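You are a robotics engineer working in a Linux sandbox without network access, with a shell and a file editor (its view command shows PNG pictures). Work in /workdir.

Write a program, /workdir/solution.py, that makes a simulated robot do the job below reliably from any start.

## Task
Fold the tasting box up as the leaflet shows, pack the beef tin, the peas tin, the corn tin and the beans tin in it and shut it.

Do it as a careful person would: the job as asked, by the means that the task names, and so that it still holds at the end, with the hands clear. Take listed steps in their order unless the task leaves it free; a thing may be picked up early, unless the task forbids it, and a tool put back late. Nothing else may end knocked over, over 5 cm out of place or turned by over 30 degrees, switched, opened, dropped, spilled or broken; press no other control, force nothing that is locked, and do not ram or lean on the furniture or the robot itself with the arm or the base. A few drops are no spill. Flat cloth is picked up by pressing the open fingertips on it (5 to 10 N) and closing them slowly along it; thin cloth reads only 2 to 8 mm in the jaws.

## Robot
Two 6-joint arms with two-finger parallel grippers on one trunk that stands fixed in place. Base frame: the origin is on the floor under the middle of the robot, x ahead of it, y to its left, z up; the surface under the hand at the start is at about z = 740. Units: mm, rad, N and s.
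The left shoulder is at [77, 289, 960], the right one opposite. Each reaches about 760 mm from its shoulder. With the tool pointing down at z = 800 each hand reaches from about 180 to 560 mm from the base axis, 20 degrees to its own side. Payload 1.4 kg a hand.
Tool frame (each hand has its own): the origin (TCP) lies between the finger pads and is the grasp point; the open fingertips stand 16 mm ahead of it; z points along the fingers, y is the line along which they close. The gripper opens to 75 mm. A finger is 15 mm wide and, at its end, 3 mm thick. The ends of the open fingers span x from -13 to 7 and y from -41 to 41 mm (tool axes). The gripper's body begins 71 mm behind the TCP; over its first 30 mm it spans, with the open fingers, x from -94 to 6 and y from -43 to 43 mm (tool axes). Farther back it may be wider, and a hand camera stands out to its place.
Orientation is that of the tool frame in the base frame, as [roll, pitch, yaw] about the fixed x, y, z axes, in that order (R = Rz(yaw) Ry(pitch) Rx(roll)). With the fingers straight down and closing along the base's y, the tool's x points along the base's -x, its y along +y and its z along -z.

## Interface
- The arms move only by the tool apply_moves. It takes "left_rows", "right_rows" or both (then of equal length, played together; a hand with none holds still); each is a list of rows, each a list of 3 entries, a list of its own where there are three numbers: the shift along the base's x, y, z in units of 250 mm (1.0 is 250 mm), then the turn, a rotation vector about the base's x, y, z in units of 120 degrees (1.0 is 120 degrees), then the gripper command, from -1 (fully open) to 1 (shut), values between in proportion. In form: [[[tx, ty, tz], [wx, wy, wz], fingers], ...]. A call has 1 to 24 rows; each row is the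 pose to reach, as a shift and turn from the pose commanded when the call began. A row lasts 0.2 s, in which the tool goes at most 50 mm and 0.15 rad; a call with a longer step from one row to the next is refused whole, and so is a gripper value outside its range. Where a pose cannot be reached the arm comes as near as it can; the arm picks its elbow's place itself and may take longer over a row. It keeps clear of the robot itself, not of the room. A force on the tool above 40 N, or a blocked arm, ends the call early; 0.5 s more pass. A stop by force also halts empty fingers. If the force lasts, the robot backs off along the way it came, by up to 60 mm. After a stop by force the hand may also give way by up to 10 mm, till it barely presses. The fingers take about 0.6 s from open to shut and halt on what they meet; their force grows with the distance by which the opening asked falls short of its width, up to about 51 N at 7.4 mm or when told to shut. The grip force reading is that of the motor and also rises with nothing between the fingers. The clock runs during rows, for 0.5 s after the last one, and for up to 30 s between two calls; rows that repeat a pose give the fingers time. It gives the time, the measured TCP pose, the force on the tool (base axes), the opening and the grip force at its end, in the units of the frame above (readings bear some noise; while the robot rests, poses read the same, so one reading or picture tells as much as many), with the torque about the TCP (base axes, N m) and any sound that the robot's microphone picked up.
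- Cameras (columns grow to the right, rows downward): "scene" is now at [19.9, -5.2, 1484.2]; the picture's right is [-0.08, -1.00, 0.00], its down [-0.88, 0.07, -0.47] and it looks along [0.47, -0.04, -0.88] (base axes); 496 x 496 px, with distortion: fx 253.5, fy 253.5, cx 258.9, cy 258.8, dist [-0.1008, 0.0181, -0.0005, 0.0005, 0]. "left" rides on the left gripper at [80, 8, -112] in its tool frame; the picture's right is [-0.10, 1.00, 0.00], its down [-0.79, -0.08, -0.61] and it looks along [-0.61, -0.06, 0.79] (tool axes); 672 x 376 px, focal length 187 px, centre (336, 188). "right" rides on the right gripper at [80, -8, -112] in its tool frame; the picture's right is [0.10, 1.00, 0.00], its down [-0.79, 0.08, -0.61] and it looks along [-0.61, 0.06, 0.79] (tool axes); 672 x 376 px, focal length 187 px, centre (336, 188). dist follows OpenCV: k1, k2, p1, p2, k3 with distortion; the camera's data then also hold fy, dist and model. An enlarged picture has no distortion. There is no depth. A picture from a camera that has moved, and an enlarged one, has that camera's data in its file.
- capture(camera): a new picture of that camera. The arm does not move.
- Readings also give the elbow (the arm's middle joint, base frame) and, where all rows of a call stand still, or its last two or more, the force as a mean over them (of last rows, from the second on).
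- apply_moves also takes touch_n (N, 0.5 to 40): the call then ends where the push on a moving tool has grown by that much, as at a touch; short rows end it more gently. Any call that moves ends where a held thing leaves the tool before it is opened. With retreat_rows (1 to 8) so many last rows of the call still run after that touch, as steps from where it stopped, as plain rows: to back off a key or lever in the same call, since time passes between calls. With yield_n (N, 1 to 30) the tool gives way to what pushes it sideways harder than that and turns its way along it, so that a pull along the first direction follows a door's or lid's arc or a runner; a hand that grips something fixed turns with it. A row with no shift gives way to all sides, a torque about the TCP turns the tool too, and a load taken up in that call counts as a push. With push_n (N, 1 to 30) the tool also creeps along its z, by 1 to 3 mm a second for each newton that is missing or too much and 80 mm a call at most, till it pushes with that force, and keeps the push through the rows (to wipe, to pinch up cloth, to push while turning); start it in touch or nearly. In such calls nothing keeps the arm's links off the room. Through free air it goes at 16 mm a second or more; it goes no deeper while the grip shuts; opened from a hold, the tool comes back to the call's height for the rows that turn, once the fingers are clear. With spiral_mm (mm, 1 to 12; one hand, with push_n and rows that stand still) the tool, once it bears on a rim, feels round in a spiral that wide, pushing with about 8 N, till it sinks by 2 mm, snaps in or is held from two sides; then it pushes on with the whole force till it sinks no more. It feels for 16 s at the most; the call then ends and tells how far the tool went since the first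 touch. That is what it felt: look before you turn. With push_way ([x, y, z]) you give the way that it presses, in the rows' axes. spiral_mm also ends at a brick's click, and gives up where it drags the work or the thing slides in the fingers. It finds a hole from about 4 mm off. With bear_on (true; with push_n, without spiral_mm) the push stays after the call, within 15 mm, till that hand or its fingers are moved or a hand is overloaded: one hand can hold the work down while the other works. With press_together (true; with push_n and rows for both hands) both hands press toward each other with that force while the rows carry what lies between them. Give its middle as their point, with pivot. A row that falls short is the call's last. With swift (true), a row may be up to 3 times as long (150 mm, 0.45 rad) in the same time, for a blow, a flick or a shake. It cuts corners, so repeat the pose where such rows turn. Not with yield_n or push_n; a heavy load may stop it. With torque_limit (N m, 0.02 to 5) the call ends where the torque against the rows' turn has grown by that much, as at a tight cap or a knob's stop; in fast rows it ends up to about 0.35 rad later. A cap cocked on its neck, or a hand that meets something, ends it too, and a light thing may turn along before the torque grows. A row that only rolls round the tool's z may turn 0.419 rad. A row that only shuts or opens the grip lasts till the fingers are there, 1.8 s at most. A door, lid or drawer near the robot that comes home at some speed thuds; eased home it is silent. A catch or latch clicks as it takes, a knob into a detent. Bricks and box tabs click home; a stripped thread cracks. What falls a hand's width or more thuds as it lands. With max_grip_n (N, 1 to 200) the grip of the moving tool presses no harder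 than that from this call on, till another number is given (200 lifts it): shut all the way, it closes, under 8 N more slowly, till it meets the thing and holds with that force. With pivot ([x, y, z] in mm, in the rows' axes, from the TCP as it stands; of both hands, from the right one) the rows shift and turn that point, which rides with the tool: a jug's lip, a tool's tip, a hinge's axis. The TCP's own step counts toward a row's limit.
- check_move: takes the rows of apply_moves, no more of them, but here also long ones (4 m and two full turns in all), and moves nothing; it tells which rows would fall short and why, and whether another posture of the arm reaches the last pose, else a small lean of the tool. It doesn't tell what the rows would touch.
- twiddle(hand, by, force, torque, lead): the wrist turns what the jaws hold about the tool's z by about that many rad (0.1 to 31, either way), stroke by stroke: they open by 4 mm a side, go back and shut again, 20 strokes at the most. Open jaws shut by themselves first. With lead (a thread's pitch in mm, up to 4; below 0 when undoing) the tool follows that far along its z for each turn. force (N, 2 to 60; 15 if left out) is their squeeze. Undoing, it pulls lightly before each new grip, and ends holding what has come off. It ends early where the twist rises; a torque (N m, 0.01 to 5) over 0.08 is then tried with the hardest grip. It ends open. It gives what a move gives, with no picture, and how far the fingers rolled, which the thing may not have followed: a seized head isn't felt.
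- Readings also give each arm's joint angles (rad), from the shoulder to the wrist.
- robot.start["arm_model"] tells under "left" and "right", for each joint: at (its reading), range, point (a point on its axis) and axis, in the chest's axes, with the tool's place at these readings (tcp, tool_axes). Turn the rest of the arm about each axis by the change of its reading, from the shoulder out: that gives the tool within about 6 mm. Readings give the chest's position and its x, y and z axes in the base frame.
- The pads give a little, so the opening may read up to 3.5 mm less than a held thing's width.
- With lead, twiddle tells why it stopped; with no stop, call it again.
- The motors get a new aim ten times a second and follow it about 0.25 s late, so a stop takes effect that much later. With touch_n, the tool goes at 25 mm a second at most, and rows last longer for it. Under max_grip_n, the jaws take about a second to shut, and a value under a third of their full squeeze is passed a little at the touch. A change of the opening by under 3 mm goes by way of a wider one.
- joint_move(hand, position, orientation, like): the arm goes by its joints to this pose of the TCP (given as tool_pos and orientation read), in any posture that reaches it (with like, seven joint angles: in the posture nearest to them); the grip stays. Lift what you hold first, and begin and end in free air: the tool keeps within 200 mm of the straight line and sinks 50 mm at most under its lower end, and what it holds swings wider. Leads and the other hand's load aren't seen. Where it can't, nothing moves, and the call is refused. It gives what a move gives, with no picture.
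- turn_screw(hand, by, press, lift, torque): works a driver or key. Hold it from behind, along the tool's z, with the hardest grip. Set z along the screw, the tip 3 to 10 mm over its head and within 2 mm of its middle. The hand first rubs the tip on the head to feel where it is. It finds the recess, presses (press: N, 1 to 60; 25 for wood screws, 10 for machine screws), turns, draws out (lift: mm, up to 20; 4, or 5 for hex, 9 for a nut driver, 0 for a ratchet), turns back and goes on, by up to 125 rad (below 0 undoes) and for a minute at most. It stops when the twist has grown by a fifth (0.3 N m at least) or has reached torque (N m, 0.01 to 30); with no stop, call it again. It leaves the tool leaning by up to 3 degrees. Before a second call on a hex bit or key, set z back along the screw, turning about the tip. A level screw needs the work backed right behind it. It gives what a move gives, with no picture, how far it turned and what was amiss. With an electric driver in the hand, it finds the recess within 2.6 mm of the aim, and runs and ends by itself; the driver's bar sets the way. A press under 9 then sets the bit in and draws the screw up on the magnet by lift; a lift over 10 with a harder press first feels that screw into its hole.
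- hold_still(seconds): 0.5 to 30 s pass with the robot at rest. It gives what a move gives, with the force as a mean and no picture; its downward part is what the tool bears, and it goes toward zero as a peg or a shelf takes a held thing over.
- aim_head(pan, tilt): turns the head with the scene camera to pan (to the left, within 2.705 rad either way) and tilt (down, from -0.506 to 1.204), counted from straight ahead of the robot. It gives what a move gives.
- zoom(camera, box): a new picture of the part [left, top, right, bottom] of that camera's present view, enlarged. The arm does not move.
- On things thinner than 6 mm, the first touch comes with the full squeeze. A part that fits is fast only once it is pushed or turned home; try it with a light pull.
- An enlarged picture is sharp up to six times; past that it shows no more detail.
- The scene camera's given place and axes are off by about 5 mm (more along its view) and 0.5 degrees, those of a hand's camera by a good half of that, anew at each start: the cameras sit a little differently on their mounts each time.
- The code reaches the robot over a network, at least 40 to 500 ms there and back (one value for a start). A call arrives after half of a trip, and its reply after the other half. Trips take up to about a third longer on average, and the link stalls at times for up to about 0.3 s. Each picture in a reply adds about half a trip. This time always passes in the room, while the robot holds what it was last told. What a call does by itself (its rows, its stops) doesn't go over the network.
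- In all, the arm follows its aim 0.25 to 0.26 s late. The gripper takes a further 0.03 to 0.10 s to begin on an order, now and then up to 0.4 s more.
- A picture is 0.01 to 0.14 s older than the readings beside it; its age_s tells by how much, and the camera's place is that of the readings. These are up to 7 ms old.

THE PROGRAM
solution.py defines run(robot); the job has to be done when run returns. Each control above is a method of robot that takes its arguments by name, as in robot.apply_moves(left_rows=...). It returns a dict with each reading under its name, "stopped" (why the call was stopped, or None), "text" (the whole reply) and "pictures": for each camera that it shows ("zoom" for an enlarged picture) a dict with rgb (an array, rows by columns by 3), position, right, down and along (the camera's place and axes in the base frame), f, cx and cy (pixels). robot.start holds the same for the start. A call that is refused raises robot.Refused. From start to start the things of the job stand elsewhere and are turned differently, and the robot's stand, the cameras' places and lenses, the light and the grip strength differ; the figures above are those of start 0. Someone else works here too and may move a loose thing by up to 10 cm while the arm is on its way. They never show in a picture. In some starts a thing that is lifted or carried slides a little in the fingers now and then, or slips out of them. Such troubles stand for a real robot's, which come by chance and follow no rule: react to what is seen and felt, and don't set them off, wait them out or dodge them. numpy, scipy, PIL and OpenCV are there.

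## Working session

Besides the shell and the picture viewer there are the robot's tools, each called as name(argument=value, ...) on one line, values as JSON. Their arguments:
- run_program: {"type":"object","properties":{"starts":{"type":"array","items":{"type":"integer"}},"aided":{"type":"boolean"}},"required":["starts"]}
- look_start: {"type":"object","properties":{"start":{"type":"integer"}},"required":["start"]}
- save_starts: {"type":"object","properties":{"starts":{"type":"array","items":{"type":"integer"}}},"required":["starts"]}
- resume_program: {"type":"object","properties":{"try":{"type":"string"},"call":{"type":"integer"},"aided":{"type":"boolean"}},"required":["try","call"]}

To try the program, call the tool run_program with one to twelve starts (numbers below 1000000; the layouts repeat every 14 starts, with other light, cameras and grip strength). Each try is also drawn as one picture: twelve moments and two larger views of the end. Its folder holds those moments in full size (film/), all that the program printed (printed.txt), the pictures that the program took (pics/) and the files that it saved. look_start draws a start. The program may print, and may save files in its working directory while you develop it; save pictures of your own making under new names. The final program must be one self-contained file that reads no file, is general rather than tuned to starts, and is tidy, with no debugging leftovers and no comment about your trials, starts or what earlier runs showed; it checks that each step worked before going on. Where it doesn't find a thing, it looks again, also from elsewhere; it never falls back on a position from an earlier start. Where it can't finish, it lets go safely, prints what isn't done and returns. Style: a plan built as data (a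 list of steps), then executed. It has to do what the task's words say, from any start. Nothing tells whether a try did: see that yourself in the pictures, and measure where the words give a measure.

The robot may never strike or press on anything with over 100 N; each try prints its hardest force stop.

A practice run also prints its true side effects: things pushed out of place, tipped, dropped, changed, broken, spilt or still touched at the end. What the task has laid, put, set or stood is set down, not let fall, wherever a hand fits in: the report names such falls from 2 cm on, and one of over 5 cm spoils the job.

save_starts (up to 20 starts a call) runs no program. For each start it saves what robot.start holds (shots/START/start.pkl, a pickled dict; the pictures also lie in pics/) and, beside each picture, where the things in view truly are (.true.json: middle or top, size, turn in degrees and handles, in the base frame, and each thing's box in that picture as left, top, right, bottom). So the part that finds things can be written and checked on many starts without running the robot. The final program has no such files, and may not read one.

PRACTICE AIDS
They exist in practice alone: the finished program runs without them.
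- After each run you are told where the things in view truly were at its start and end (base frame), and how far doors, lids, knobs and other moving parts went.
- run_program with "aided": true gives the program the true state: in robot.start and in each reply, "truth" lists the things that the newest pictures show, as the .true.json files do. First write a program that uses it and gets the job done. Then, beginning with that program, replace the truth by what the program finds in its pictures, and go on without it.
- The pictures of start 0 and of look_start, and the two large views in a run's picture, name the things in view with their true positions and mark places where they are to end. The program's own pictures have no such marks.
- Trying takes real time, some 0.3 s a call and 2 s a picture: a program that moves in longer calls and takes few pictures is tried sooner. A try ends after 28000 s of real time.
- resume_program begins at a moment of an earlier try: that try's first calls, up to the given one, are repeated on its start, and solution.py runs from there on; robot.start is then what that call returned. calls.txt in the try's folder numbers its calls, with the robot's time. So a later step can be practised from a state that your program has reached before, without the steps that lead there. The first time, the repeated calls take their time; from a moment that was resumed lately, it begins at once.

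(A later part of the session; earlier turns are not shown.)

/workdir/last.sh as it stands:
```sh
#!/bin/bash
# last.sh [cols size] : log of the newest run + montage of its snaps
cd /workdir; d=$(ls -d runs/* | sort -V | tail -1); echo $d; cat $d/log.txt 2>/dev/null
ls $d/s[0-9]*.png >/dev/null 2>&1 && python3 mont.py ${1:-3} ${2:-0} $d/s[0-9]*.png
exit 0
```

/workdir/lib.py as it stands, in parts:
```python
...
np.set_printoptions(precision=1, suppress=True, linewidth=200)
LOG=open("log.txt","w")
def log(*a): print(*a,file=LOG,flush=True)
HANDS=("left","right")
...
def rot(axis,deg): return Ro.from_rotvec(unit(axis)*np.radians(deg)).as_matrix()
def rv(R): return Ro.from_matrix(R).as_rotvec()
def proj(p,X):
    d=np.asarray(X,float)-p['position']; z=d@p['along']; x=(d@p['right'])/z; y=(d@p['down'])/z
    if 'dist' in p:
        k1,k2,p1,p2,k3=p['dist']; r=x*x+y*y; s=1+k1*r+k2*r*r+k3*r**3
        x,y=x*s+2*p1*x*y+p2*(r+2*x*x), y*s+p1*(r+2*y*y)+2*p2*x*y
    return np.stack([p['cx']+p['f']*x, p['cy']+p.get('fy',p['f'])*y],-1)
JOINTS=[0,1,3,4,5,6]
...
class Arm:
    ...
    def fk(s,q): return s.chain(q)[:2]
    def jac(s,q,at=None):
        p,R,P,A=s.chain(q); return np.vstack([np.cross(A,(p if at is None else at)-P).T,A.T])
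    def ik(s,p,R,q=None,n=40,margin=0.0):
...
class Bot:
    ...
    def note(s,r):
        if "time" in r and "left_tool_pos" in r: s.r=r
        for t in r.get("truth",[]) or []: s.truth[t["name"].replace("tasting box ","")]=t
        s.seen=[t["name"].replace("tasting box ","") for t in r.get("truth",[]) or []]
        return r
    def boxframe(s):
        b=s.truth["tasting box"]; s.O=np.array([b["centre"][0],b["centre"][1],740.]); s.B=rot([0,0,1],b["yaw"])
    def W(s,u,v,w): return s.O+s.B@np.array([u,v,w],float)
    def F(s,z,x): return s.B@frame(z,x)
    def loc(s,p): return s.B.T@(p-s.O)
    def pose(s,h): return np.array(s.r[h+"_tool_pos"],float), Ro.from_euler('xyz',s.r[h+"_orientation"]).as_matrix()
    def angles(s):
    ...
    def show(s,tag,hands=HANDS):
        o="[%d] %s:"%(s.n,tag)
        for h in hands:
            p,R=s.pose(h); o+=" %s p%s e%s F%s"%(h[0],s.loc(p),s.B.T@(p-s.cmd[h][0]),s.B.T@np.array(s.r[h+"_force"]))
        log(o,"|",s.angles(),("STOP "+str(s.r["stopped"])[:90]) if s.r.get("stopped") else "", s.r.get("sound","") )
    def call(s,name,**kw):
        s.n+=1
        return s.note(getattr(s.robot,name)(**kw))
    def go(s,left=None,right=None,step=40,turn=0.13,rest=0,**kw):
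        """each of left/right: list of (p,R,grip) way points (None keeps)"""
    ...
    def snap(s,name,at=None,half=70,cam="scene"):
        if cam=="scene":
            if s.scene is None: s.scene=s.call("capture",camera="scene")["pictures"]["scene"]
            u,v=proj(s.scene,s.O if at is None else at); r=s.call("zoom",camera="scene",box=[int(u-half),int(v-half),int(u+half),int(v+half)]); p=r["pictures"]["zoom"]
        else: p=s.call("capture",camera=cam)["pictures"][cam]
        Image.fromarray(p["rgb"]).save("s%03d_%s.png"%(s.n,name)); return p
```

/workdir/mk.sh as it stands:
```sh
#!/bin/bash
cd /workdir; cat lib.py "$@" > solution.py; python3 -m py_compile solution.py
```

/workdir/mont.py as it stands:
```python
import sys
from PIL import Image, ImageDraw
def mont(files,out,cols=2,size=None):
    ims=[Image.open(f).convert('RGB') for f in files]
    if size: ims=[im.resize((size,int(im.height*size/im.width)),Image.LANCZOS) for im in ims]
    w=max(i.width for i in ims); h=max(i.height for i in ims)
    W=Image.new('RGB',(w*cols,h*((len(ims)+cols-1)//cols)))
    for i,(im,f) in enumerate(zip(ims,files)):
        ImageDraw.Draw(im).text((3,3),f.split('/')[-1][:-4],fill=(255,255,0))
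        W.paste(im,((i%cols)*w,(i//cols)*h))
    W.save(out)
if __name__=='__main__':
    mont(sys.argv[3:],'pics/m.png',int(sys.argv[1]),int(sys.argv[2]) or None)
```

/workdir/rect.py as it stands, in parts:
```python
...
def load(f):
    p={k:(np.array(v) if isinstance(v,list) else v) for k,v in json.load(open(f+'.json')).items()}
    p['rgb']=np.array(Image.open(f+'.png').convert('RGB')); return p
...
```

```bash
cd /workdir; ./last.sh | cut -c1-110; cat > an1.py <<'EOF'
import sys,glob
exec(open('lib.py').read().replace('open("log.txt","w")','sys.stdout'))
np.set_printoptions(precision=2)
d=pickle.load(open(sorted(glob.glob('runs/*/rec.pkl'))[-1],'rb'))
for h in HANDS:
    A=Arm(d['model'][h]); D=[];T=[];E=[];air=[]
    for e in d['rec']:
        if not e['tag'].startswith(h): continue
        r=e['r']; q=np.array(r[h+'_joint angles'])[JOINTS]; p,R=A.fk(q)
        E.append(np.r_[p-r[h+'_tool_pos'],np.degrees(rv(R@Ro.from_euler('xyz',r[h+'_orientation']).as_matrix().T))])
        qc,err=A.ik(*e['cmd'][h],q)
        J=A.jac(q); J[:3]/=1000
        if err<1: D.append(qc-q); T.append(-J.T@np.r_[r[h+'_force'],r[h+'_torque']]); air.append(e['tag'].split()[1] in('air','low','up'))
    D=np.array(D);T=np.array(T);air=np.array(air)
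    print(h,'fk err',np.mean(E,0),np.std(E,0))
    for j in range(6):
        k,c=np.polyfit(D[:,j],T[:,j],1); print(j,'k %.1f c %.2f res %.2f'%(k,c,np.std(T[:,j]-k*D[:,j]-c)),'air dq(mrad) %.1f +- %.1f max %.1f'%(D[air,j].mean()*1e3,D[air,j].std()*1e3,np.abs(D[air,j]).max()*1e3),'T air %.2f +- %.2f'%(T[air,j].mean(),T[air,j].std()))
EOF
python3 an1.py
```

```text
runs/011_start10
[3] air: r p[ 24.8   8.3 115.4] e[-5.2  8.3 -0.6] F[ 2.7 -2.7 -0.1] |  box [0. 0. 1.] y-86 t0  
[15] touch: r p[29.  -0.9 18.9] e[-1.  -0.9  5.9] F[ 2.4 -4.4  7.5] |  box [0. 0. 1.] y-86 t0  
[19] air: r p[ 76.7 -43.2 107.2] e[ 5.4 -3.2 -4.1] F[-1.8  3.7 -1.1] |  box [0. 0. 1.] y-86 t0  
[31] touch: r p[ 65.4 -39.6  18. ] e[-5.9  0.4  9.7] F[ 0.  -2.3  4.8] |  box [-5.   0.3  1. ] y-87 t0  
[35] air: r p[ 16.9  19.7 118. ] e[-3.1 -0.3  2. ] F[ 3.8 -5.1 -0.4] |  box [-5.   0.3  1. ] y-87 t0  
[47] touch: r p[19.3 18.6 17.5] e[-0.7 -1.4  4.5] F[ 2.7 -5.9  6. ] |  box [-5.   0.3  1. ] y-87 t0  
[51] air: r p[ -0.1 -72.5 109.1] e[-0.1 -2.9 -3.7] F[-3.1  1.5 -0.5] |  box [-5.   0.3  2. ] y-87 t0  
[63] touch: r p[ -2.  -62.5  17.6] e[-2.   7.1  7.8] F[ 1.1 -4.4 10.8] |  box [-6.4  9.5  1. ] y-87 t0  
[67] air: r p[ 36.7   5.  114.1] e[-1.4  5.   0.3] F[ 2.4 -3.3  0.7] |  box [-6.4  9.5  2. ] y-87 t0  
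[79] touch: r p[39.4 -2.  19.5] e[ 1.2 -2.   8.7] F[ 6.1 -5.1 19. ] |  box [-7.4  9.5  1. ] y-87 t0  
[83] air: r p[ 36.6  -7.7 111.8] e[ 0.1 -2.8 -2. ] F[-0.7  1.  -1.3] |  box [-7.4  9.5  1. ] y-87 t0  
[95] touch: r p[27.9  0.7 20. ] e[-8.6  5.5  9.2] F[ 0.4 -1.6  3. ] |  box [-17.8  18.3   1. ] y-90 t0  
[100] air: l p[-26.9   5.1 116.4] e[3.1 5.1 0.4] F[-1.6 -3.1  0.1] |  box [-16.8  18.2   1. ] y-90 t0  
[112] touch: l p[-29.3  -1.4  18.4] e[ 0.7 -1.4  5.4] F[-0.6  1.1 10.2] |  box [-16.8  18.2   1. ] y-90 t0  
[116] air: l p[-73.9 -41.5 109.7] e[-2.6 -1.5 -1.6] F[ 0.4  3.1 -2.3] |  box [-16.8  18.2   1. ] y-90 t0  
[128] touch: l p[-63.5 -41.1  18.2] e[ 7.8 -1.1  9.9] F[ 0.3 -1.4  4.5] |  box [-12.8  17.9   1. ] y-89 t0  
[132] air: l p[-17.9  19.  116.3] e[ 2.1 -1.   0.3] F[-0.6 -1.2  0.8] |  box [-12.8  17.9   1. ] y-89 t0  
[144] touch: l p[-20.4  18.3  17.4] e[-0.4 -1.7  4.4] F[-1.6 -3.6  5.6] |  box [-12.8  17.9   1. ] y-89 t0  
[148] air: l p[ -1.8 -73.3 110.2] e[-1.8 -3.7 -2.6] F[ 2.4  2.3 -0.3] |  box [-12.8  17.9   1. ] y-89 t0  
[160] touch: l p[ -0.  -61.7  17.9] e[-0.   7.9  8.1] F[-3.1 -4.9 13.5] |  box [-11.   28.8   2. ] y-89 t0  
[164] air: l p[-36.9   4.  114.7] e[1.2 4.  0.9] F[-1.3 -3.  -0.1] |  box [-10.1  27.8   2. ] y-89 t0  
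[176] touch: l p[-38.6  -3.7  19.5] e[-0.4 -3.7  8.7] F[-7.9 -5.9 28.5] |  box [-10.   28.8   1. ] y-89 t0  
[180] air: l p[-37.5  -7.5 111.5] e[-1.  -2.6 -2.3] F[ 1.3  2.5 -1. ] |  box [-10.   28.8   1. ] y-89 t0  
[192] touch: l p[-27.1  -0.7  21. ] e[ 9.4  4.2 10.2] F[-1.3 -3.   5.6] |  box [ 1.4 35.   1. ] y-88 t0  
left fk err [ 0.04  0.04  0.09 -0.   -0.01  0.02] [0.37 0.24 0.31 0.05 0.07 0.07]
0 k 229.1 c 0.05 res 0.53 air dq(mrad) 0.5 +- 2.0 max 4.6 T air -0.05 +- 0.31
1 k 332.5 c -0.12 res 1.40 air dq(mrad) -0.5 +- 5.4 max 8.4 T air -0.15 +- 0.41
2 k 180.3 c 0.54 res 0.97 air dq(mrad) -0.2 +- 5.7 max 14.6 T air -0.07 +- 0.55
3 k 9.3 c -0.17 res 0.50 air dq(mrad) -3.0 +- 26.5 max 42.5 T air -0.02 +- 0.37
4 k 12.8 c 0.05 res 0.18 air dq(mrad) 1.8 +- 9.8 max 20.5 T air 0.00 +- 0.16
5 k 7.4 c -0.03 res 0.09 air dq(mrad) 1.6 +- 16.6 max 39.3 T air -0.02 +- 0.05
right fk err [ 0.05  0.06 -0.03 -0.01 -0.    0.01] [0.34 0.25 0.29 0.06 0.07 0.06]
0 k 213.0 c -0.03 res 0.44 air dq(mrad) 0.4 +- 1.9 max 4.4 T air -0.02 +- 0.22
1 k 253.6 c 1.01 res 1.58 air dq(mrad) -3.6 +- 7.5 max 21.2 T air -0.13 +- 0.42
2 k 33.3 c 0.68 res 1.22 air dq(mrad) 6.0 +- 12.4 max 38.5 T air -0.02 +- 0.61
3 k 10.0 c -0.25 res 0.65 air dq(mrad) -5.6 +- 29.2 max 47.3 T air -0.04 +- 0.56
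4 k 13.4 c 0.08 res 0.20 air dq(mrad) 2.3 +- 13.9 max 35.3 T air 0.01 +- 0.12
5 k 7.4 c -0.03 res 0.10 air dq(mrad) 0.9 +- 17.0 max 40.3 T air -0.03 +- 0.09
```

```bash
cd /workdir; cat > plot.py <<'EOF'
import numpy as np, cv2
def scatter(x,y,title,c=None,W=330,H=260,line=False):
    im=np.full((H,W,3),255,np.uint8); x=np.array(x,float); y=np.array(y,float)
    x0,x1,y0,y1=x.min(),x.max(),y.min(),y.max(); f=lambda a,b:(int(15+(a-x0)/(x1-x0+1e-9)*(W-30)),int(H-25-(b-y0)/(y1-y0+1e-9)*(H-50)))
    cv2.line(im,f(0,y0),f(0,y1),(200,200,200)); cv2.line(im,f(x0,0),f(x1,0),(200,200,200))
    col=[(0,0,255),(255,0,0),(0,150,0),(0,150,255),(200,0,200),(0,0,0),(150,150,0)]
    for i in range(len(x)):
        cv2.circle(im,f(x[i],y[i]),2,col[int(c[i])%7] if c is not None else (0,0,0),-1)
        if line and i: cv2.line(im,f(x[i-1],y[i-1]),f(x[i],y[i]),(180,180,180))
    cv2.putText(im,title,(5,12),0,0.4,(0,0,0)); cv2.putText(im,"x %.3g..%.3g y %.3g..%.3g"%(x0,x1,y0,y1),(5,H-5),0,0.4,(0,0,0)); return im
def save(ims,cols,f='pics/m.png'):
    while len(ims)%cols: ims.append(np.zeros_like(ims[0]))
    cv2.imwrite(f,np.vstack([np.hstack(ims[i:i+cols]) for i in range(0,len(ims),cols)]))
EOF
cat >> an1.py <<'EOF'
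import plot
plot.save([plot.scatter(D[:,j]*1e3,T[:,j],'j%d'%j,np.arange(len(D))//14,line=True) for j in range(6)],3)
EOF
python3 an1.py >/dev/null
```

```text
(no output)
```

View /workdir/pics/m.png

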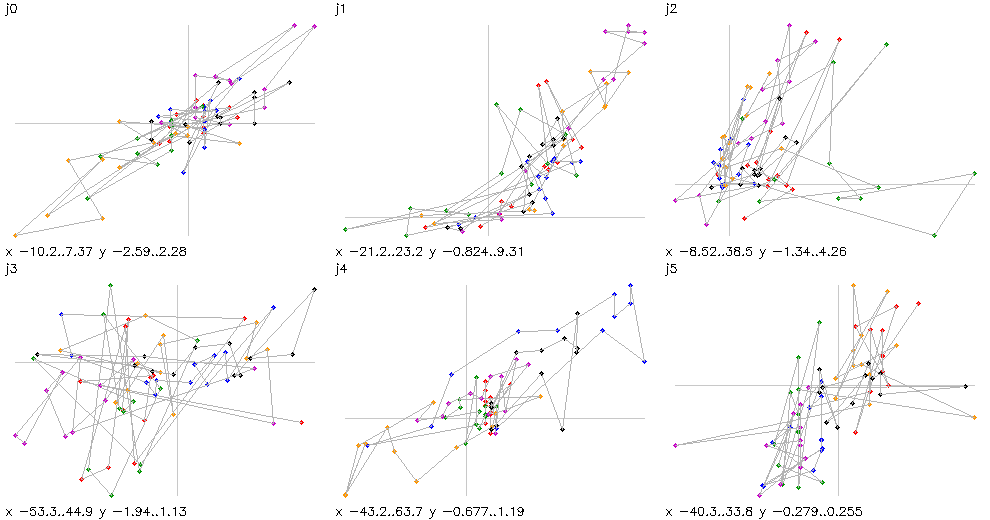

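```bash
cd /workdir; cat > an2.py <<'EOF'
import sys,glob
exec(open('lib.py').read().replace('open("log.txt","w")','sys.stdout'))
d=pickle.load(open(sorted(glob.glob('runs/*/rec.pkl'))[-1],'rb'))
h='right'; A=Arm(d['model'][h])
for e in d['rec'][:42]:
    if not e['tag'].startswith(h) or e['tag'].split()[1] in ('touch','scene'): continue
    r=e['r']; q=np.array(r[h+'_joint angles'])[JOINTS]; p,R=A.fk(q); qc,err=A.ik(*e['cmd'][h],q)
    print(e['tag'][6:9],p-e['cmd'][h][0],np.degrees(rv(R@e['cmd'][h][1].T)),((q-qc)*1e3).round().astype(int),r.get(h+'_mean force'))
from mont import mont
fs=[]
for i,e in enumerate(d['rec'][:42]):
    if e['pic'] and e['tag'].split()[1] in('air','touch'): Image.fromarray(e['pic']['rgb']).save('/tmp/%d.png'%i); fs.append('/tmp/%d.png'%i)
mont(fs,'pics/m.png',2)
EOF
python3 an2.py
```

```text
air [ 8.   5.7 -1. ] [ 1.9 -1.6  1. ] [ -3   1  -2 -41  -9 -20] None
low [-4.  -2.3  4.2] [-0.3  1.2  0.6] [ -1  -2 -10  32  -9 -11] None
pre [-0.6  1.6  2.9] [0.5 0.2 0.7] [  1  -2  -8   8  -9 -11] [-0.7, -0.61, 1.36]
pre [-0.   0.4  3.3] [0.3 0.2 0.6] [ -1  -3  -6   9  -7 -11] [-0.42, -0.32, 1.57]
pre [-0.3  0.6  5.2] [0.5 0.2 0.6] [ -1  -8  -4  11  -9 -11] [1.23, 0.44, 7.2]
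pre [-0.4  0.5  7.7] [0.4 0.3 0.6] [ -1 -12  -6  18  -9 -11] [-1.22, -0.83, 9.11]
pre [-0.4  3.2  7.3] [0.9 0.3 0.3] [  1  -9 -12  16 -16  -4] [3.39, 3.05, 12.67]
pre [-1.3 -1.7  7.7] [0.1 0.5 0.7] [ -2 -14  -3  23  -7 -14] [-2.55, -4.62, 9.81]
pre [-3.3 -0.4  7.7] [-0.1  0.8  0.3] [  2 -10  -9  31  -7  -4] [-4.62, -3.29, 8.41]
pre [1.8 2.1 7.6] [ 0.6 -0.1  0.7] [  0  -8 -17  17  -7 -13] [4.47, 1.72, 12.31]
pre [-0.8  1.1  5.9] [0.3 0.2 0.5] [ 1 -9 -6 14 -7 -8] [-3.33, -2.95, 7.93]
up [ 2.1  2.3 -5.1] [ 0.7 -0.2  0.4] [ -1   9   2 -22  -7  -8] None
air [-3.  -5.7 -4.6] [-2.6  1.5 -0.9] [-1  2 -3 38 35  7] None
low [-3.2 -2.3  1.8] [-1.2  1.2 -0.3] [  1 -10  -1  35  12   4] None
pre [-0.5 -0.3  2.2] [-0.3  0.2 -0.2] [ 1 -8  1 10  5  4] [-0.91, -0.82, 3.07]
pre [-1.5  1.3  4.8] [0.9 0.6 0.1] [ -1  -7   1   7 -19   4] [-1.8, -3.06, 7.22]
pre [-1.5  2.1  8.1] [1.7 0.7 0.2] [ -3 -13   2   7 -33   4] [-1.55, -3.55, 8.68]
pre [-1.2  5.4 11.5] [3.  0.5 0.7] [ -1 -14   2  -4 -53   6] [-1.76, -2.02, 9.14]
pre [-0.7  7.1 10.8] [3.1 0.7 0.3] [  2  -9   0 -12 -53  19] [-0.24, -0.11, 7.53]
pre [-2.   5.4 10.8] [3.2 0.7 0.8] [ -2 -10   1  -5 -59   4] [-1.5, -2.41, 7.57]
pre [-1.9  6.7 10.9] [3.3 1.1 0.3] [  0  -9   2 -10 -59  18] [-3.19, -0.15, 7.25]
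pre [ 2.4  8.2 11.4] [ 4.  -0.2  0.7] [ -1  -6  -2 -31 -64  12] [2.9, 0.87, 5.31]
pre [0.3 5.9 9.4] [2.9 0.5 0.2] [ -1  -8   1 -16 -49  16] [-2.47, -0.02, 4.6]
up [2.8 2.2 0.9] [ 0.9 -0.4 -0. ] [ -1   4  -4 -16 -11   4] None
air [-0.6  3.2  1.5] [ 0.7  0.1 -0.7] [  1  12 -32  12 -11  14] None
low [-4.2 -0.1  4.4] [-0.6  1.1 -0.5] [  3  11 -39  47  -7  12] None
pre [-0.9  1.8  2.6] [ 0.3  0.3 -0.5] [  1   3 -17  14  -7  10] [-0.71, -1.1, 1.36]
pre [-1.2  1.5  1.9] [ 0.1  0.4 -0.5] [  1   6 -21  18  -7  10] [-2.35, -2.13, 1.11]
pre [-1.   1.2  4.7] [ 0.1  0.2 -0.5] [  1  -2 -16  19  -5  10] [-0.79, 0.39, 5.79]
pre [-1.2  0.8  6.3] [ 0.   0.3 -0.5] [  1  -5 -16  24  -4  10] [1.39, 3.5, 9.14]
pre [-1.9  3.7  5.8] [ 0.5 -0.2 -0.6] [  6 -11  -2   6  -4  16] [0.97, 4.64, 10.05]
pre [-2.  -2.5  6.4] [-0.4  0.4 -0.3] [ -1 -13   2  22   0   4] [-4.42, -4.22, 6.42]
pre [-5.1  0.2  6.3] [-0.4  0.7 -0.6] [ 5 -9 -7 29 -5 15] [-6.47, -3.07, 8.22]
pre [1.7 1.5 6.7] [-0.1 -0.4 -0.2] [  2  -1 -25  22   7   5] [2.96, 4.07, 9.34]
pre [-1.3  0.6  4.5] [-0.1 -0.  -0.4] [ 3 -6 -5 12  2 10] [-5.38, -3.29, 6.1]
up [ 2.5  3.2 -4.8] [ 0.3 -0.4 -0.5] [  1  21 -23  -7   2  10] None
```

View /workdir/pics/m.png

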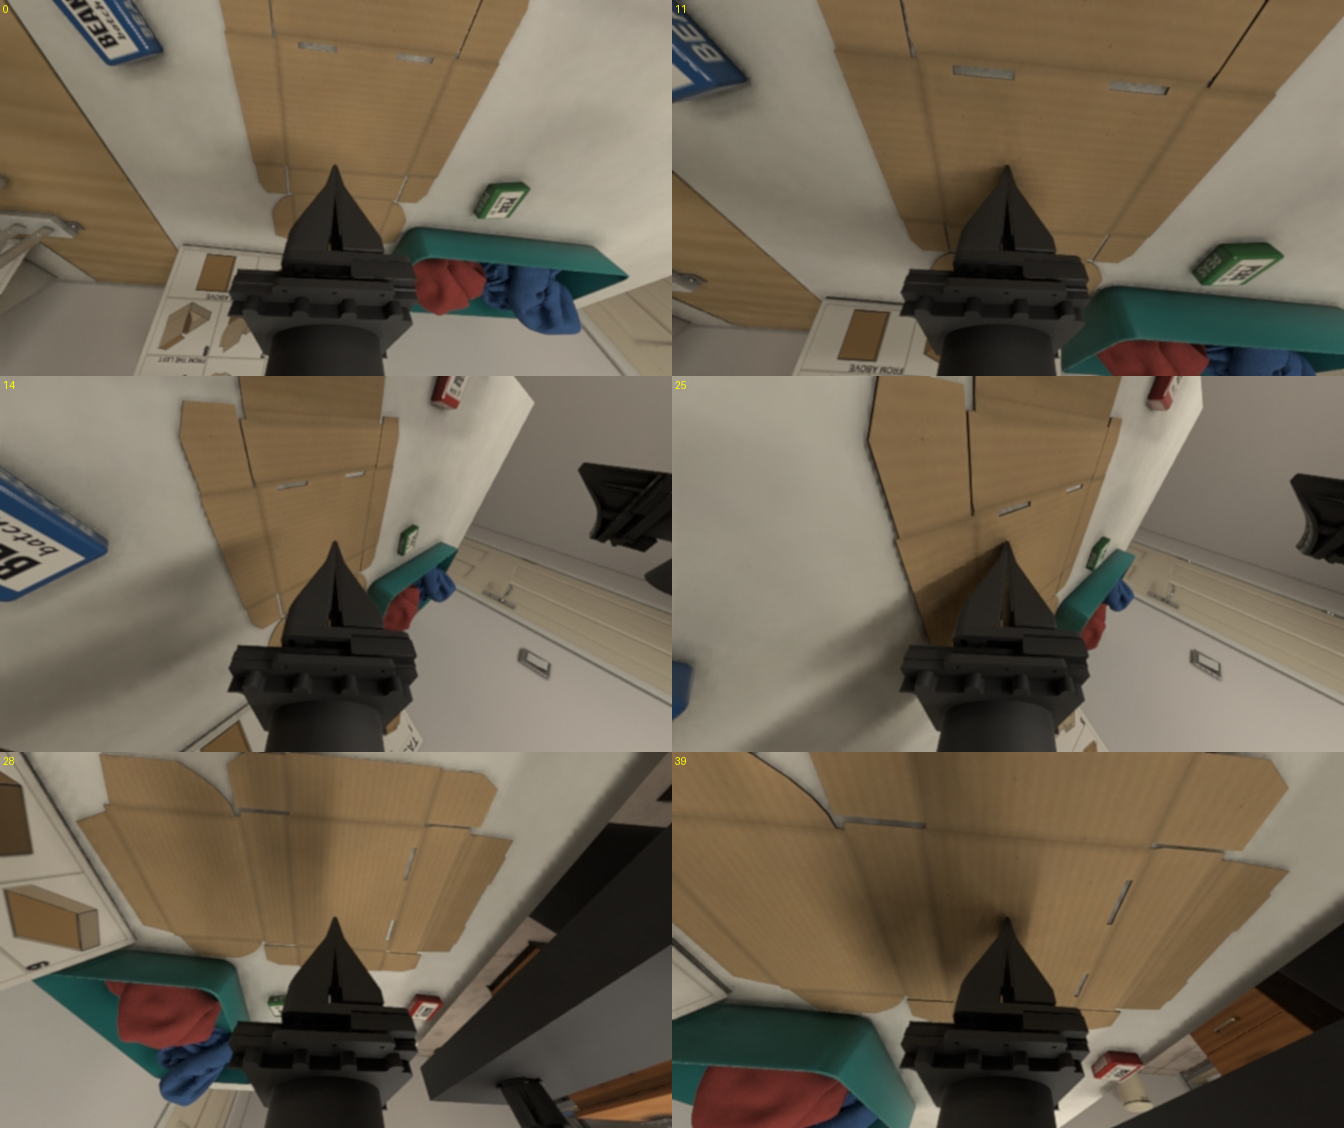

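```bash
cd /workdir; cat > outl.py <<'EOF'
HALF=[(0,-171.5),(30,-171.5),(32,-174.5),(62,-174.5),(64,-171.5),(80,-171.5),(83,-122),(87,-122),(87,-100),(89,-100),(89,-129.5),(121,-129.5),(131.5,-110),(131.5,-71),(133.5,-71),(133.5,71),(131.5,71),(131.5,104.5),(121,124),(89,124),(89,126),(97,130),(105,139),(113,152),(120,167),(120,236),(82,250),(82,257),(76,257),(65,296),(0,296)]
OUT=np.array(HALF+[(-u,v) for u,v in HALF[-2:0:-1]],float)
def samples(poly,step=4,minlen=12):
    P=[];N=[]
    for a,b in zip(poly,np.roll(poly,-1,0)):
        L=np.linalg.norm(b-a)
        if L<minlen or abs(abs(a[0])-88)<1.5 and abs(abs(b[0])-88)<1.5: continue
        d=(b-a)/L
        for t in np.linspace(2.5,L-2.5,max(2,int(L/step))): P.append(a+d*t); N.append([d[1],-d[0]])
    return np.array(P),np.array(N)
def brown(rgb):
    f=cv2.GaussianBlur(rgb.astype(np.float32),(0,0),0.6); return np.log((f[...,0]+8)/(f[...,2]+8)), f.mean(2)
def edges(p,X,Xn,reach):
    ch,lum=brown(p['rgb']); uv=proj(p,X); n=proj(p,Xn)-uv
    t=np.arange(-reach-3,reach+3.01,0.5); n/=np.linalg.norm(n,axis=1)[:,None]
    S=(uv[:,None]+n[:,None]*t[None,:,None]-0.5).astype(np.float32)
    f=cv2.GaussianBlur(p['rgb'].astype(np.float32),(0,0),0.6)
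    g=cv2.remap(f[...,2],S[...,0],S[...,1],cv2.INTER_LINEAR,borderValue=0); c=cv2.remap(ch,S[...,0],S[...,1],cv2.INTER_LINEAR,borderValue=0); l=cv2.remap(lum,S[...,0],S[...,1],cv2.INTER_LINEAR,borderValue=0)
    d=(g[:,7:-5]-g[:,5:-7]); ok=(c[:,:-12]-c[:,12:]>0.2)&(l[:,:-12]>45)&(l[:,12:]>60); d=d*ok
    k=d.argmax(1); good=(d.max(1)>5)&((X-p['position'])@p['along']>20)
    return uv+n*t[6:-6][k][:,None],n,good
def fitcam(p,O,B):
    from scipy.optimize import least_squares
    P,N=samples(OUT); X=O+np.c_[P,np.full(len(P),2.5)]@B.T; Tn=np.c_[-N[:,1],N[:,0],np.zeros(len(P))]@B.T; Xn=X+np.c_[N,np.zeros(len(P))]@B.T
    def cam(x):
        D=Ro.from_rotvec(x[3:]/100).as_matrix(); q=dict(p); q['position']=p['position']+x[:3]
        for k in('right','down','along'): q[k]=D@p[k]
        return q
    x=np.zeros(6)
    for reach in (25,15,8,4,3):
        q=cam(x); tg=proj(q,X+Tn)-proj(q,X); n=np.c_[tg[:,1],-tg[:,0]]; n/=np.linalg.norm(n,axis=1)[:,None]; n*=np.sign(((proj(q,Xn)-proj(q,X))*n).sum(1))[:,None]
        m,_,g=edges(q,X,Xn,reach)
        f=lambda x:np.r_[((proj(cam(x),X[g])-m[g])*n[g]).sum(1),x*0.03]
        s=least_squares(f,x,loss='cauchy',f_scale=max(0.5,reach/6)); x=s.x
    return x,cam(x),g.sum(),np.median(np.abs(s.fun)),m[g]
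EOF
cat > an3.py <<'EOF'
import sys,glob
exec(open('lib.py').read().replace('open("log.txt","w")','sys.stdout')); exec(open('outl.py').read())
d=pickle.load(open(sorted(glob.glob('runs/*/rec.pkl'))[-1],'rb'))
for i,e in enumerate(d['rec']):
    if not e['pic']: continue
    h,k=e['tag'].split(); p=e['pic']; r=e['r']; b=e['truth']['tasting box']; O=np.array(b['centre'][:2]+[740.]); B=rot([0,0,1],b['yaw'])
    if k=='air':continue
    x,q,n,res,m=fitcam(p,O,B)
    R=Ro.from_euler('xyz',r[h+'_orientation']).as_matrix(); tip=r[h+'_tool_pos']+R@[0,0,16]; D=Ro.from_rotvec(x[3:]/100).as_matrix()
    if k=='scene':
        if i%3==0: print('    scene',x[:3],np.degrees(x[3:]/100),n,'%.2f'%res)
        continue
    true=q['position']+D@(tip-p['position'])
    print(i,e['tag'],'tip err',true-tip,'z %.1f'%(true[2]-740),'rot(base)',np.degrees(x[3:]/100),'rot(tool)',R.T@np.degrees(x[3:]/100),n,'%.2f'%res)
EOF
python3 an3.py
```

```text
1 right low tip err [-4.9  0.2  2.5] z 26.7 rot(base) [-1.8 -0.6 -1. ] rot(tool) [ 1.9 -0.4  1.1] 165 0.03
11 right touch tip err [-3.3  0.9  3.1] z 6.0 rot(base) [-1.6 -0.9 -1.2] rot(tool) [ 1.6 -0.8  1.2] 151 0.03
    scene [ 8.3 -1.  12.6] [0.2 1.  0.1] 251 0.46
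15 right low tip err [-0.5 -0.5 -2.6] z 18.9 rot(base) [-1.8  1.2 -1.5] rot(tool) [ 1.7 -0.1  2.1] 147 0.28
25 right touch tip err [-0.8  1.9 -1.4] z 5.9 rot(base) [-1.3  1.2 -1.9] rot(tool) [ 1.2 -0.5  2.2] 128 0.24
29 right low tip err [-2.7 -4.7  2.6] z 26.6 rot(base) [-1.5 -0.7 -2. ] rot(tool) [0.6 1.5 2.1] 187 0.26
39 right touch tip err [-3.3 -2.8  3.4] z 4.9 rot(base) [-1.3 -0.9 -1.8] rot(tool) [0.8 1.4 1.8] 164 0.32
43 right low tip err [-0.2 -0.7  0.6] z 20.0 rot(base) [-0.2 -0.9 -1.9] rot(tool) [ 1.3 -0.8  1.4] 218 0.27
53 right touch tip err [-0.8  0.7  2.2] z 7.4 rot(base) [ 0.1 -1.5 -1. ] rot(tool) [ 0.6 -1.5  0.8] 174 0.19
    scene [ 6.6 -0.4 11.2] [0.1 0.9 0.2] 234 0.45
57 right low tip err [-2.9 -5.4 -1.3] z 16.5 rot(base) [-2.   0.6 -1.6] rot(tool) [0.2 1.9 1.8] 180 0.29
67 right touch tip err [ 0.2 -5.4  0.9] z 6.6 rot(base) [-1.6  0.3 -1.9] rot(tool) [0.6 1.5 1.9] 169 0.21
71 right low tip err [1.3 2.3 0.6] z 19.8 rot(base) [-2.1  0.6 -1.9] rot(tool) [ 1.8 -1.7  1.4] 161 0.31
81 right touch tip err [1.4 3.5 1.2] z 7.9 rot(base) [-1.3  0.8 -2.1] rot(tool) [ 1.4 -1.4  1.7] 139 0.37
85 left low tip err [ 0.4  3.9 -2.4] z 20.5 rot(base) [ 2.4  0.1 -0.5] rot(tool) [-2.4 -0.1  0.5] 142 0.06
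95 left touch tip err [ 1.9  5.  -1.4] z 1.0 rot(base) [ 2.2 -0.2 -0.2] rot(tool) [-2.2 -0.3  0.2] 136 0.06
    scene [11.2 -1.4 13.7] [ 0.3  1.2 -0.1] 257 0.41
99 left low tip err [ 1.6 -0.4 -4.2] z 16.0 rot(base) [3.4 0.9 0.2] rot(tool) [-3.4  0.2 -0.6] 151 0.24
109 left touch tip err [ 3.4 -0.6 -3.5] z 4.2 rot(base) [2.7 0.8 0.6] rot(tool) [-2.8 -0.  -0.9] 132 0.21
113 left low tip err [ 3.4  2.1 -2.4] z 21.1 rot(base) [ 2.3 -0.  -0.1] rot(tool) [-0.2  2.3  0. ] 173 0.38
123 left touch tip err [ 3.3  0.6 -1.5] z -0.1 rot(base) [ 2.2 -0.4 -0.3] rot(tool) [-0.5  2.2  0.3] 158 0.05
127 left low tip err [ 7.8  8.6 -2. ] z 15.8 rot(base) [ 2.3 -0.5  0.6] rot(tool) [-2.2 -0.6  0.9] 235 0.25
137 left touch tip err [ 5.9  6.9 -0.1] z 5.5 rot(base) [ 2.2 -1.3  0.1] rot(tool) [-1.7 -1.5  1.3] 195 0.30
    scene [10.7  1.4 13.7] [ 0.2  1.2 -0.3] 209 0.38
141 left low tip err [ 1.1 -0.8 -5.3] z 14.8 rot(base) [ 2.5  0.3 -0.1] rot(tool) [ 0.1  2.5 -0.1] 164 0.13
151 left touch tip err [ 4.7  0.3 -2.2] z 3.6 rot(base) [ 2.3 -0.1  0.1] rot(tool) [-0.3  2.3 -0. ] 161 0.24
155 left low tip err [ 3.   3.7 -6.9] z 10.2 rot(base) [2.7 0.9 0.6] rot(tool) [-2.5 -1.6 -0. ] 180 0.36
165 left touch tip err [ 4.   1.4 -5.9] z 1.7 rot(base) [2.2 0.7 0.4] rot(tool) [-1.9 -1.2  0.1] 168 0.31
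```

```bash
cd /workdir; cat > e1.py <<'EOF'
def run(robot):
    b=Bot(robot); b.boxframe(); W=b.W
    RL=b.F([0.3,0,-1],[0,-1,0]); RR=b.F([-0.15,0,-1],[0,-1,0])
    pad=np.array([0,-37.5,16]); T=lambda u,v,w,R=RR: W(u,v,w)-R@pad
    def tip():
        p,R=b.pose("right"); return b.loc(p+R@pad), np.degrees(b.B.T@rv(R@b.cmd["right"][1].T))
    b.go(left=(W(-60,0,80),RL,1),right=(T(146,0,60),RR,-1))
    b.go(left=(W(-60,0,25),),right=(T(143,0,10),),rest=2)
    b.go(left=(None,),rest=3,push_n=20,push_way=[0,0,-1],bear_on=True); b.cmd["left"]=b.pose("left")
    for k,top in enumerate(((97,14),(90,30))):
        b.go(right=[(T(143,0,10),),(T(143,0,-5),)],step=8,rest=1); b.show("down",["right"]); log(tip())
        r=b.go(right=(T(105,0,-3),),step=5); b.show("push",["right"]); log(tip())
        b.go(right=(T(top[0],0,top[1]),),step=10); b.show("a",["right"]); log(tip())
        b.go(right=(T(143,0,top[1]),)); b.show("off",["right"])
    R=b.F([-0.75,0,-0.66],[0,-1,0])
    b.go(right=(T(146,0,30,R),R,1)); pad[1]=0
    b.go(right=(T(146,0,3,R),R),rest=2); b.show("low",["right"])
    b.go(right=(T(115,0,5,R),R),step=10); b.show("under",["right"])
    for u,w in ((105,18),(95,25),(85,28),(75,30),(65,28),(55,24),(48,18)):
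        b.go(right=[(T(110,0,15,R),),(T(u,0,w,R),)],step=10); b.show("fold",["right"])
        b.go(right=(T(125,0,15,R),)); b.show("   off",[])
    for i in range(3):
        b.call("hold_still",seconds=10); b.show("10s",[])
    b.snap("end",W(100,0,0),42)
EOF
./mk.sh e1.py; sed -i 's/("STOP "+str(s.r\["stopped"\])\[:90\])/("STOP "+str(s.r["stopped"])[8:70])/' lib.py
```

```text
(no output)
```

run_program(starts=[10], aided=true)

```text
start 10: the program ran to its end; ended at 72 s after 32 calls; force stops 1, the hardest at 40 N; side effects: tasting box is still touched; picture: runs/012_start10/film.png
truly, at the start (base frame, mm): tasting box middle [403.0, 40.0, 741.0], turned -86.0 degrees; beef tin middle [214.0, 257.0, 750.0], turned 88.0 degrees; tasting box inside top [405.0, 40.0, 743.0], turned -86.0 degrees; peas tin middle [488.0, 292.0, 750.0], turned 14.0 degrees; corn tin middle [229.0, -272.0, 750.0], turned -59.0 degrees; beans tin middle [345.0, -193.0, 750.0], turned -159.0 degrees; tasting box right front ear middle [311.0, -77.0, 741.0], turned to -0.0 degrees (shut 90.0, open 0.0); tasting box right side middle [410.0, -70.0, 741.0], turned to 0.0 degrees (shut 90.0, open 0.0); tasting box left front ear middle [296.0, 143.0, 741.0], turned to -0.0 degrees (shut 90.0, open 0.0); tasting box right back ear middle [507.0, -63.0, 741.0], turned to 0.0 degrees (shut 90.0, open 0.0); tasting box left side middle [396.0, 150.0, 741.0], turned to 0.0 degrees (shut 90.0, open 0.0); tasting box front wall middle [306.0, 33.0, 741.0], turned to -0.0 degrees (shut 90.0, open 0.0); tasting box wall top middle [279.0, 31.0, 741.0], turned to -0.0 degrees (shut 90.0, open 0.0); tasting box inner wall middle [252.0, 30.0, 741.0], turned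 to 0.0 degrees (shut 90.0, open 0.0); tasting box back wall middle [501.0, 46.0, 741.0], turned to -0.0 degrees (shut 90.0, open 0.0); tasting box left back ear middle [493.0, 156.0, 741.0], turned to 0.0 degrees (shut 90.0, open 0.0)
truly, at the end (base frame, mm): tasting box middle [398.0, 90.0, 741.0], turned -94.0 degrees; beef tin middle [214.0, 257.0, 750.0], turned 88.0 degrees; tasting box inside top [400.0, 90.0, 743.0], turned -94.0 degrees; peas tin middle [488.0, 292.0, 750.0], turned 14.0 degrees; corn tin middle [229.0, -272.0, 750.0], turned -59.0 degrees; beans tin middle [345.0, -193.0, 750.0], turned -159.0 degrees; tasting box right side middle [391.0, -20.0, 745.0], turned to 7.4 degrees (shut 90.0, open 0.0); tasting box left side middle [405.0, 200.0, 742.0], turned to 0.3 degrees (shut 90.0, open 0.0); tasting box front wall middle [300.0, 96.0, 742.0], turned to 0.1 degrees (shut 90.0, open 0.0); tasting box back wall middle [496.0, 84.0, 741.0], turned to 0.0 degrees (shut 90.0, open 0.0); tasting box right back ear middle [488.0, -25.0, 745.0], turned to 0.2 degrees (shut 90.0, open 0.0); tasting box wall top middle [274.0, 98.0, 742.0], turned to -0.0 degrees (shut 90.0, open 0.0); tasting box left front ear middle [305.0, 206.0, 742.0], turned to 0.3 degrees (shut 90.0, open 0.0); tasting box left back ear middle [502.0, 194.0, 742.0], turned to 0.3 degrees (shut 90.0, open 0.0); tasting box right front ear middle [291.0, -13.0, 745.0], turned to 0.3 degrees (shut 90.0, open 0.0); tasting box inner wall middle [247.0, 100.0, 742.0], turned to -0.0 degrees (shut 90.0, open 0.0)
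truly, parts that move: tasting box right front ear turns from 90 (shut) to 0 (open) degrees: -0 at the start, -0 to 0.3 on the way, 0.3 at the end; tasting box right side turns from 90 (shut) to 0 (open) degrees: 0 at the start, 0 to 13.6 on the way, 7.4 at the end; tasting box left front ear turns from 90 (shut) to 0 (open) degrees: -0 at the start, -0 to 0.3 on the way, 0.3 at the end; tasting box right back ear turns from 90 (shut) to 0 (open) degrees: 0 at the start, 0 to 0.2 on the way, 0.2 at the end; tasting box left side turns from 90 (shut) to 0 (open) degrees: 0 at the start, 0 to 0.3 on the way, 0.3 at the end; tasting box front wall turns from 90 (shut) to 0 (open) degrees: -0 at the start, -0 to 0.4 on the way, 0.1 at the end; tasting box wall top turns from 90 (shut) to 0 (open) degrees: -0 at the start, -0 to -0 on the way, -0 at the end; tasting box inner wall turns from 90 (shut) to 0 (open) degrees: 0 at the start, 0 to 0 on the way, -0 at the end
```

```bash
cd /workdir; ./last.sh 3 400
```

```text
runs/012_start10
[4] down: r p[110.5  -0.8  20.3] e[ 2.2 -0.8  3.9] F[ 1.1 -0.7  7.7] |  box [0. 0. 1.] y-86 t0  
(array([145.5,  -0.6,  -0.7]), array([-0.1, -0.6,  0.4]))
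[5] push: r p[92.6 -3.3 18.5] e[22.3 -3.3  0.1] F[11.  -3.2  3.5] | RS=1 box [0. 0. 1.] y-86 t0  
(array([129. ,  -2.4,   0.2]), array([-0.4, -5. ,  1.6]))
[6] a: r p[89.8 -3.1 28.9] e[27.5 -3.1 -6.5] F[10.1 -1.2 -2.9] | RS=14 box [0. 0. 1.] y-86 t0  
(array([126.7,  -1.9,  11.6]), array([-0.3, -6.6,  2. ]))
[7] off: r p[110.8  -2.9  32.8] e[ 2.5 -2.9 -2.6] F[-0.6  4.  -1. ] |  box [0. 0. 1.] y-86 t0  
[8] down: r p[110.8  -1.6  20.3] e[ 2.5 -1.6  3.9] F[ 0.5 -0.5  8.1] |  box [0. 0. 1.] y-86 t0  
(array([145.7,  -2.1,  -0.7]), array([-0.2, -0.7, -0.6]))
[9] push: r p[92.5 -3.8 18.9] e[22.2 -3.8  0.5] F[10.9 -4.2  1. ] | RS=2 box [0. 0. 1.] y-86 t0  
(array([129. ,  -3.1,   0.8]), array([-0.5, -5.2,  1.4]))
[10] a: r p[64.5 -3.4 46.6] e[ 9.2 -3.4 -4.8] F[-1.2  1.7 -1.6] | RS=10 box [0. 0. 1.] y-86 t0  
(array([100.1,  -2.9,  26.8]), array([-0.3, -2.5,  0.9]))
[11] off: r p[109.7  -3.2  49.4] e[ 1.5 -3.2 -2. ] F[-1.4  4.2 -2.2] | RS=10 box [0. 0. 1.] y-86 t0  
[13] low: r p[159.   -0.8  15.9] e[ 1.  -0.8  2.3] F[ 0.9 -0.6  1.9] | RS=10 box [ 1.  -0.1  1. ] y-86 t0  
[14] under: r p[147.6   0.5  19. ] e[0. 0. 0.] F[-0.2  0.1  0.3] | RS=11 box [-3.   0.2  1. ] y-86 t0 STOP stopped in row 4 (right hand): the force on the tool passed its limit at 40 N (the reading 
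[15] fold: r p[132.9  -6.   18. ] e[ 15.9  -6.  -10.6] F[13.2  2.2  4. ] | RS=11 box [-6.   0.4  1. ] y-87 t0  
[16]    off: | RS=12 box [-6.   0.4  1. ] y-87 t0  
[17] fold: r p[125.4  -7.2  19.6] e[ 18.4  -7.2 -16. ] F[ 8.9  2.7 -3.2] | RS=7 box [-16.1  -0.9   1. ] y-89 t0  
[18]    off: | RS=12 box [-14.1  -1.    1. ] y-89 t0  
[19] fold: r p[116.9  -7.4  20.2] e[ 19.9  -7.4 -18.4] F[ 9.2 -0.1 -2.5] | RS=8 box [-24.2  -1.3   1. ] y-90 t0  
[20]    off: | RS=12 box [-21.1  -0.5   1. ] y-90 t0  
[21] fold: r p[108.1  -7.2  23.1] e[ 21.1  -7.2 -17.5] F[11.6  1.1 -0.7] | RS=8 box [-34.2  -1.6   1. ] y-91 t0  
[22]    off: | RS=12 box [-30.2  -1.9   1. ] y-91 t0  
[23] fold: r p[98.2 -7.  20.3] e[ 21.1  -7.  -18.3] F[13.4 -0.1  0.2] | RS=4 box [-44.3  -2.9   1. ] y-92 t0  
[24]    off: | RS=10 box [-40.3  -2.2   1. ] y-92 t0  
[25] fold: r p[86.5 -7.6 19.6] e[ 19.5  -7.6 -15. ] F[14.3 -2.3  3.2] |  box [-54.3  -2.2   1. ] y-94 t0  
[26]    off: | RS=8 box [-51.2  -1.4   1. ] y-94 t0  
[27] fold: r p[63.3 -3.6 26.1] e[ 3.3 -3.6 -2.5] F[ 1.1 -3.2  1.8] | RS=7 box [-52.2  -1.4   1. ] y-94 t0  
[28]    off: | RS=7 box [-51.2  -1.4   1. ] y-94 t0  
[29] 10s: | RS=7 box [-50.2  -1.5   1. ] y-94 t0  
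[30] 10s: | RS=7 box [-50.2  -1.5   1. ] y-94 t0  
[31] 10s: | RS=7 box [-50.2  -1.5   1. ] y-94 t0  
```

```bash
cd /workdir; cat > e1.py <<'EOF'
def run(robot):
    b=Bot(robot); b.boxframe(); W=b.W
    RL=b.F([0.3,0,-1],[0,-1,0]); RR=b.F([-0.25,0,-1],[0,-1,0])
    pad=np.array([0,-37.5,16]); T=lambda u,v,w,R=RR: W(u,v,w)-R@pad
    def tip():
        p,R=b.pose("right"); return b.loc(p+R@pad), np.degrees(b.B.T@rv(R@b.cmd["right"][1].T))
    def close(n):
        p=b.call("zoom",camera="right",box=[235,125,345,215])["pictures"]["zoom"]; Image.fromarray(p["rgb"]).save("s%03d_%s.png"%(b.n,n))
    b.go(left=(W(-60,0,80),RL,1),right=(T(146,0,60),RR,-1))
    b.go(left=(W(-60,0,25),),right=(T(143,0,10),),rest=2)
    b.go(left=(None,),rest=3,push_n=20,push_way=[0,0,-1],bear_on=True); b.cmd["left"]=b.pose("left")
    b.go(right=[(T(143,0,10),),(T(143,0,-5),)],step=8,rest=1); b.show("down",["right"]); close("down")
    r=b.go(right=(T(102,0,-3),),step=5); b.show("push",["right"]); log(tip()); close("push")
    for u,w in ((99,6),(97,14),(96,20),(95,26),(93,32),(90,38)):
        b.go(right=(T(u,0,w),),step=10); b.show("a",["right"]); log(tip()); close("a")
    b.go(right=(T(143,0,42),)); b.show("off",["right"])
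EOF
./mk.sh e1.py
```

```text
(no output)
```

run_program(starts=[10], aided=true)

```text
start 10: the program ran to its end; ended at 16 s after 20 calls; force stops 0; side effects: tasting box is still touched; picture: runs/013_start10/film.png
truly, at the start (base frame, mm): tasting box middle [403.0, 40.0, 741.0], turned -86.0 degrees; beef tin middle [214.0, 257.0, 750.0], turned 88.0 degrees; tasting box inside top [405.0, 40.0, 743.0], turned -86.0 degrees; peas tin middle [488.0, 292.0, 750.0], turned 14.0 degrees; corn tin middle [229.0, -272.0, 750.0], turned -59.0 degrees; beans tin middle [345.0, -193.0, 750.0], turned -159.0 degrees; tasting box right front ear middle [311.0, -77.0, 741.0], turned to -0.0 degrees (shut 90.0, open 0.0); tasting box right side middle [410.0, -70.0, 741.0], turned to 0.0 degrees (shut 90.0, open 0.0); tasting box left front ear middle [296.0, 143.0, 741.0], turned to -0.0 degrees (shut 90.0, open 0.0); tasting box right back ear middle [507.0, -63.0, 741.0], turned to 0.0 degrees (shut 90.0, open 0.0); tasting box left side middle [396.0, 150.0, 741.0], turned to 0.0 degrees (shut 90.0, open 0.0); tasting box front wall middle [306.0, 33.0, 741.0], turned to -0.0 degrees (shut 90.0, open 0.0); tasting box wall top middle [279.0, 31.0, 741.0], turned to -0.0 degrees (shut 90.0, open 0.0); tasting box inner wall middle [252.0, 30.0, 741.0], turned to 0.0 degrees (shut 90.0, open 0.0); tasting box back wall middle [501.0, 46.0, 741.0], turned to -0.0 degrees (shut 90.0, open 0.0); tasting box left back ear middle [493.0, 156.0, 741.0], turned to 0.0 degrees (shut 90.0, open 0.0)
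truly, at the end (base frame, mm): tasting box middle [403.0, 40.0, 741.0], turned -86.0 degrees; beef tin middle [214.0, 257.0, 750.0], turned 88.0 degrees; tasting box inside top [405.0, 40.0, 743.0], turned -86.0 degrees; peas tin middle [488.0, 292.0, 750.0], turned 14.0 degrees; corn tin middle [229.0, -272.0, 750.0], turned -59.0 degrees; beans tin middle [345.0, -193.0, 750.0], turned -159.0 degrees; tasting box left side middle [396.0, 150.0, 742.0], turned to 0.1 degrees (shut 90.0, open 0.0); tasting box right side middle [410.0, -70.0, 742.0], turned to 1.9 degrees (shut 90.0, open 0.0); tasting box left back ear middle [493.0, 156.0, 742.0], turned to 0.1 degrees (shut 90.0, open 0.0); tasting box left front ear middle [296.0, 143.0, 742.0], turned to 0.0 degrees (shut 90.0, open 0.0); tasting box right back ear middle [507.0, -64.0, 742.0], turned to 0.1 degrees (shut 90.0, open 0.0); tasting box right front ear middle [311.0, -77.0, 742.0], turned to -0.0 degrees (shut 90.0, open 0.0); tasting box front wall middle [305.0, 33.0, 742.0], turned to 0.0 degrees (shut 90.0, open 0.0); tasting box back wall middle [501.0, 46.0, 741.0], turned to 0.1 degrees (shut 90.0, open 0.0); tasting box wall top middle [279.0, 31.0, 742.0], turned to -0.0 degrees (shut 90.0, open 0.0); tasting box inner wall middle [252.0, 30.0, 742.0], turned to -0.0 degrees (shut 90.0, open 0.0)
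truly, parts that move: tasting box right front ear turns from 90 (shut) to 0 (open) degrees: -0 at the start, -0 to -0 on the way, -0 at the end; tasting box right side turns from 90 (shut) to 0 (open) degrees: 0 at the start, 0 to 14.9 on the way, 1.9 at the end; tasting box left front ear turns from 90 (shut) to 0 (open) degrees: -0 at the start, -0 to -0 on the way, 0 at the end; tasting box right back ear turns from 90 (shut) to 0 (open) degrees: 0 at the start, 0 to 0.1 on the way, 0.1 at the end; tasting box left side turns from 90 (shut) to 0 (open) degrees: 0 at the start, 0 to 0.1 on the way, 0.1 at the end; tasting box front wall turns from 90 (shut) to 0 (open) degrees: -0 at the start, -0 to -0 on the way, 0 at the end; tasting box wall top turns from 90 (shut) to 0 (open) degrees: -0 at the start, -0 to -0 on the way, -0 at the end; tasting box inner wall turns from 90 (shut) to 0 (open) degrees: 0 at the start, 0 to 0 on the way, -0 at the end
```

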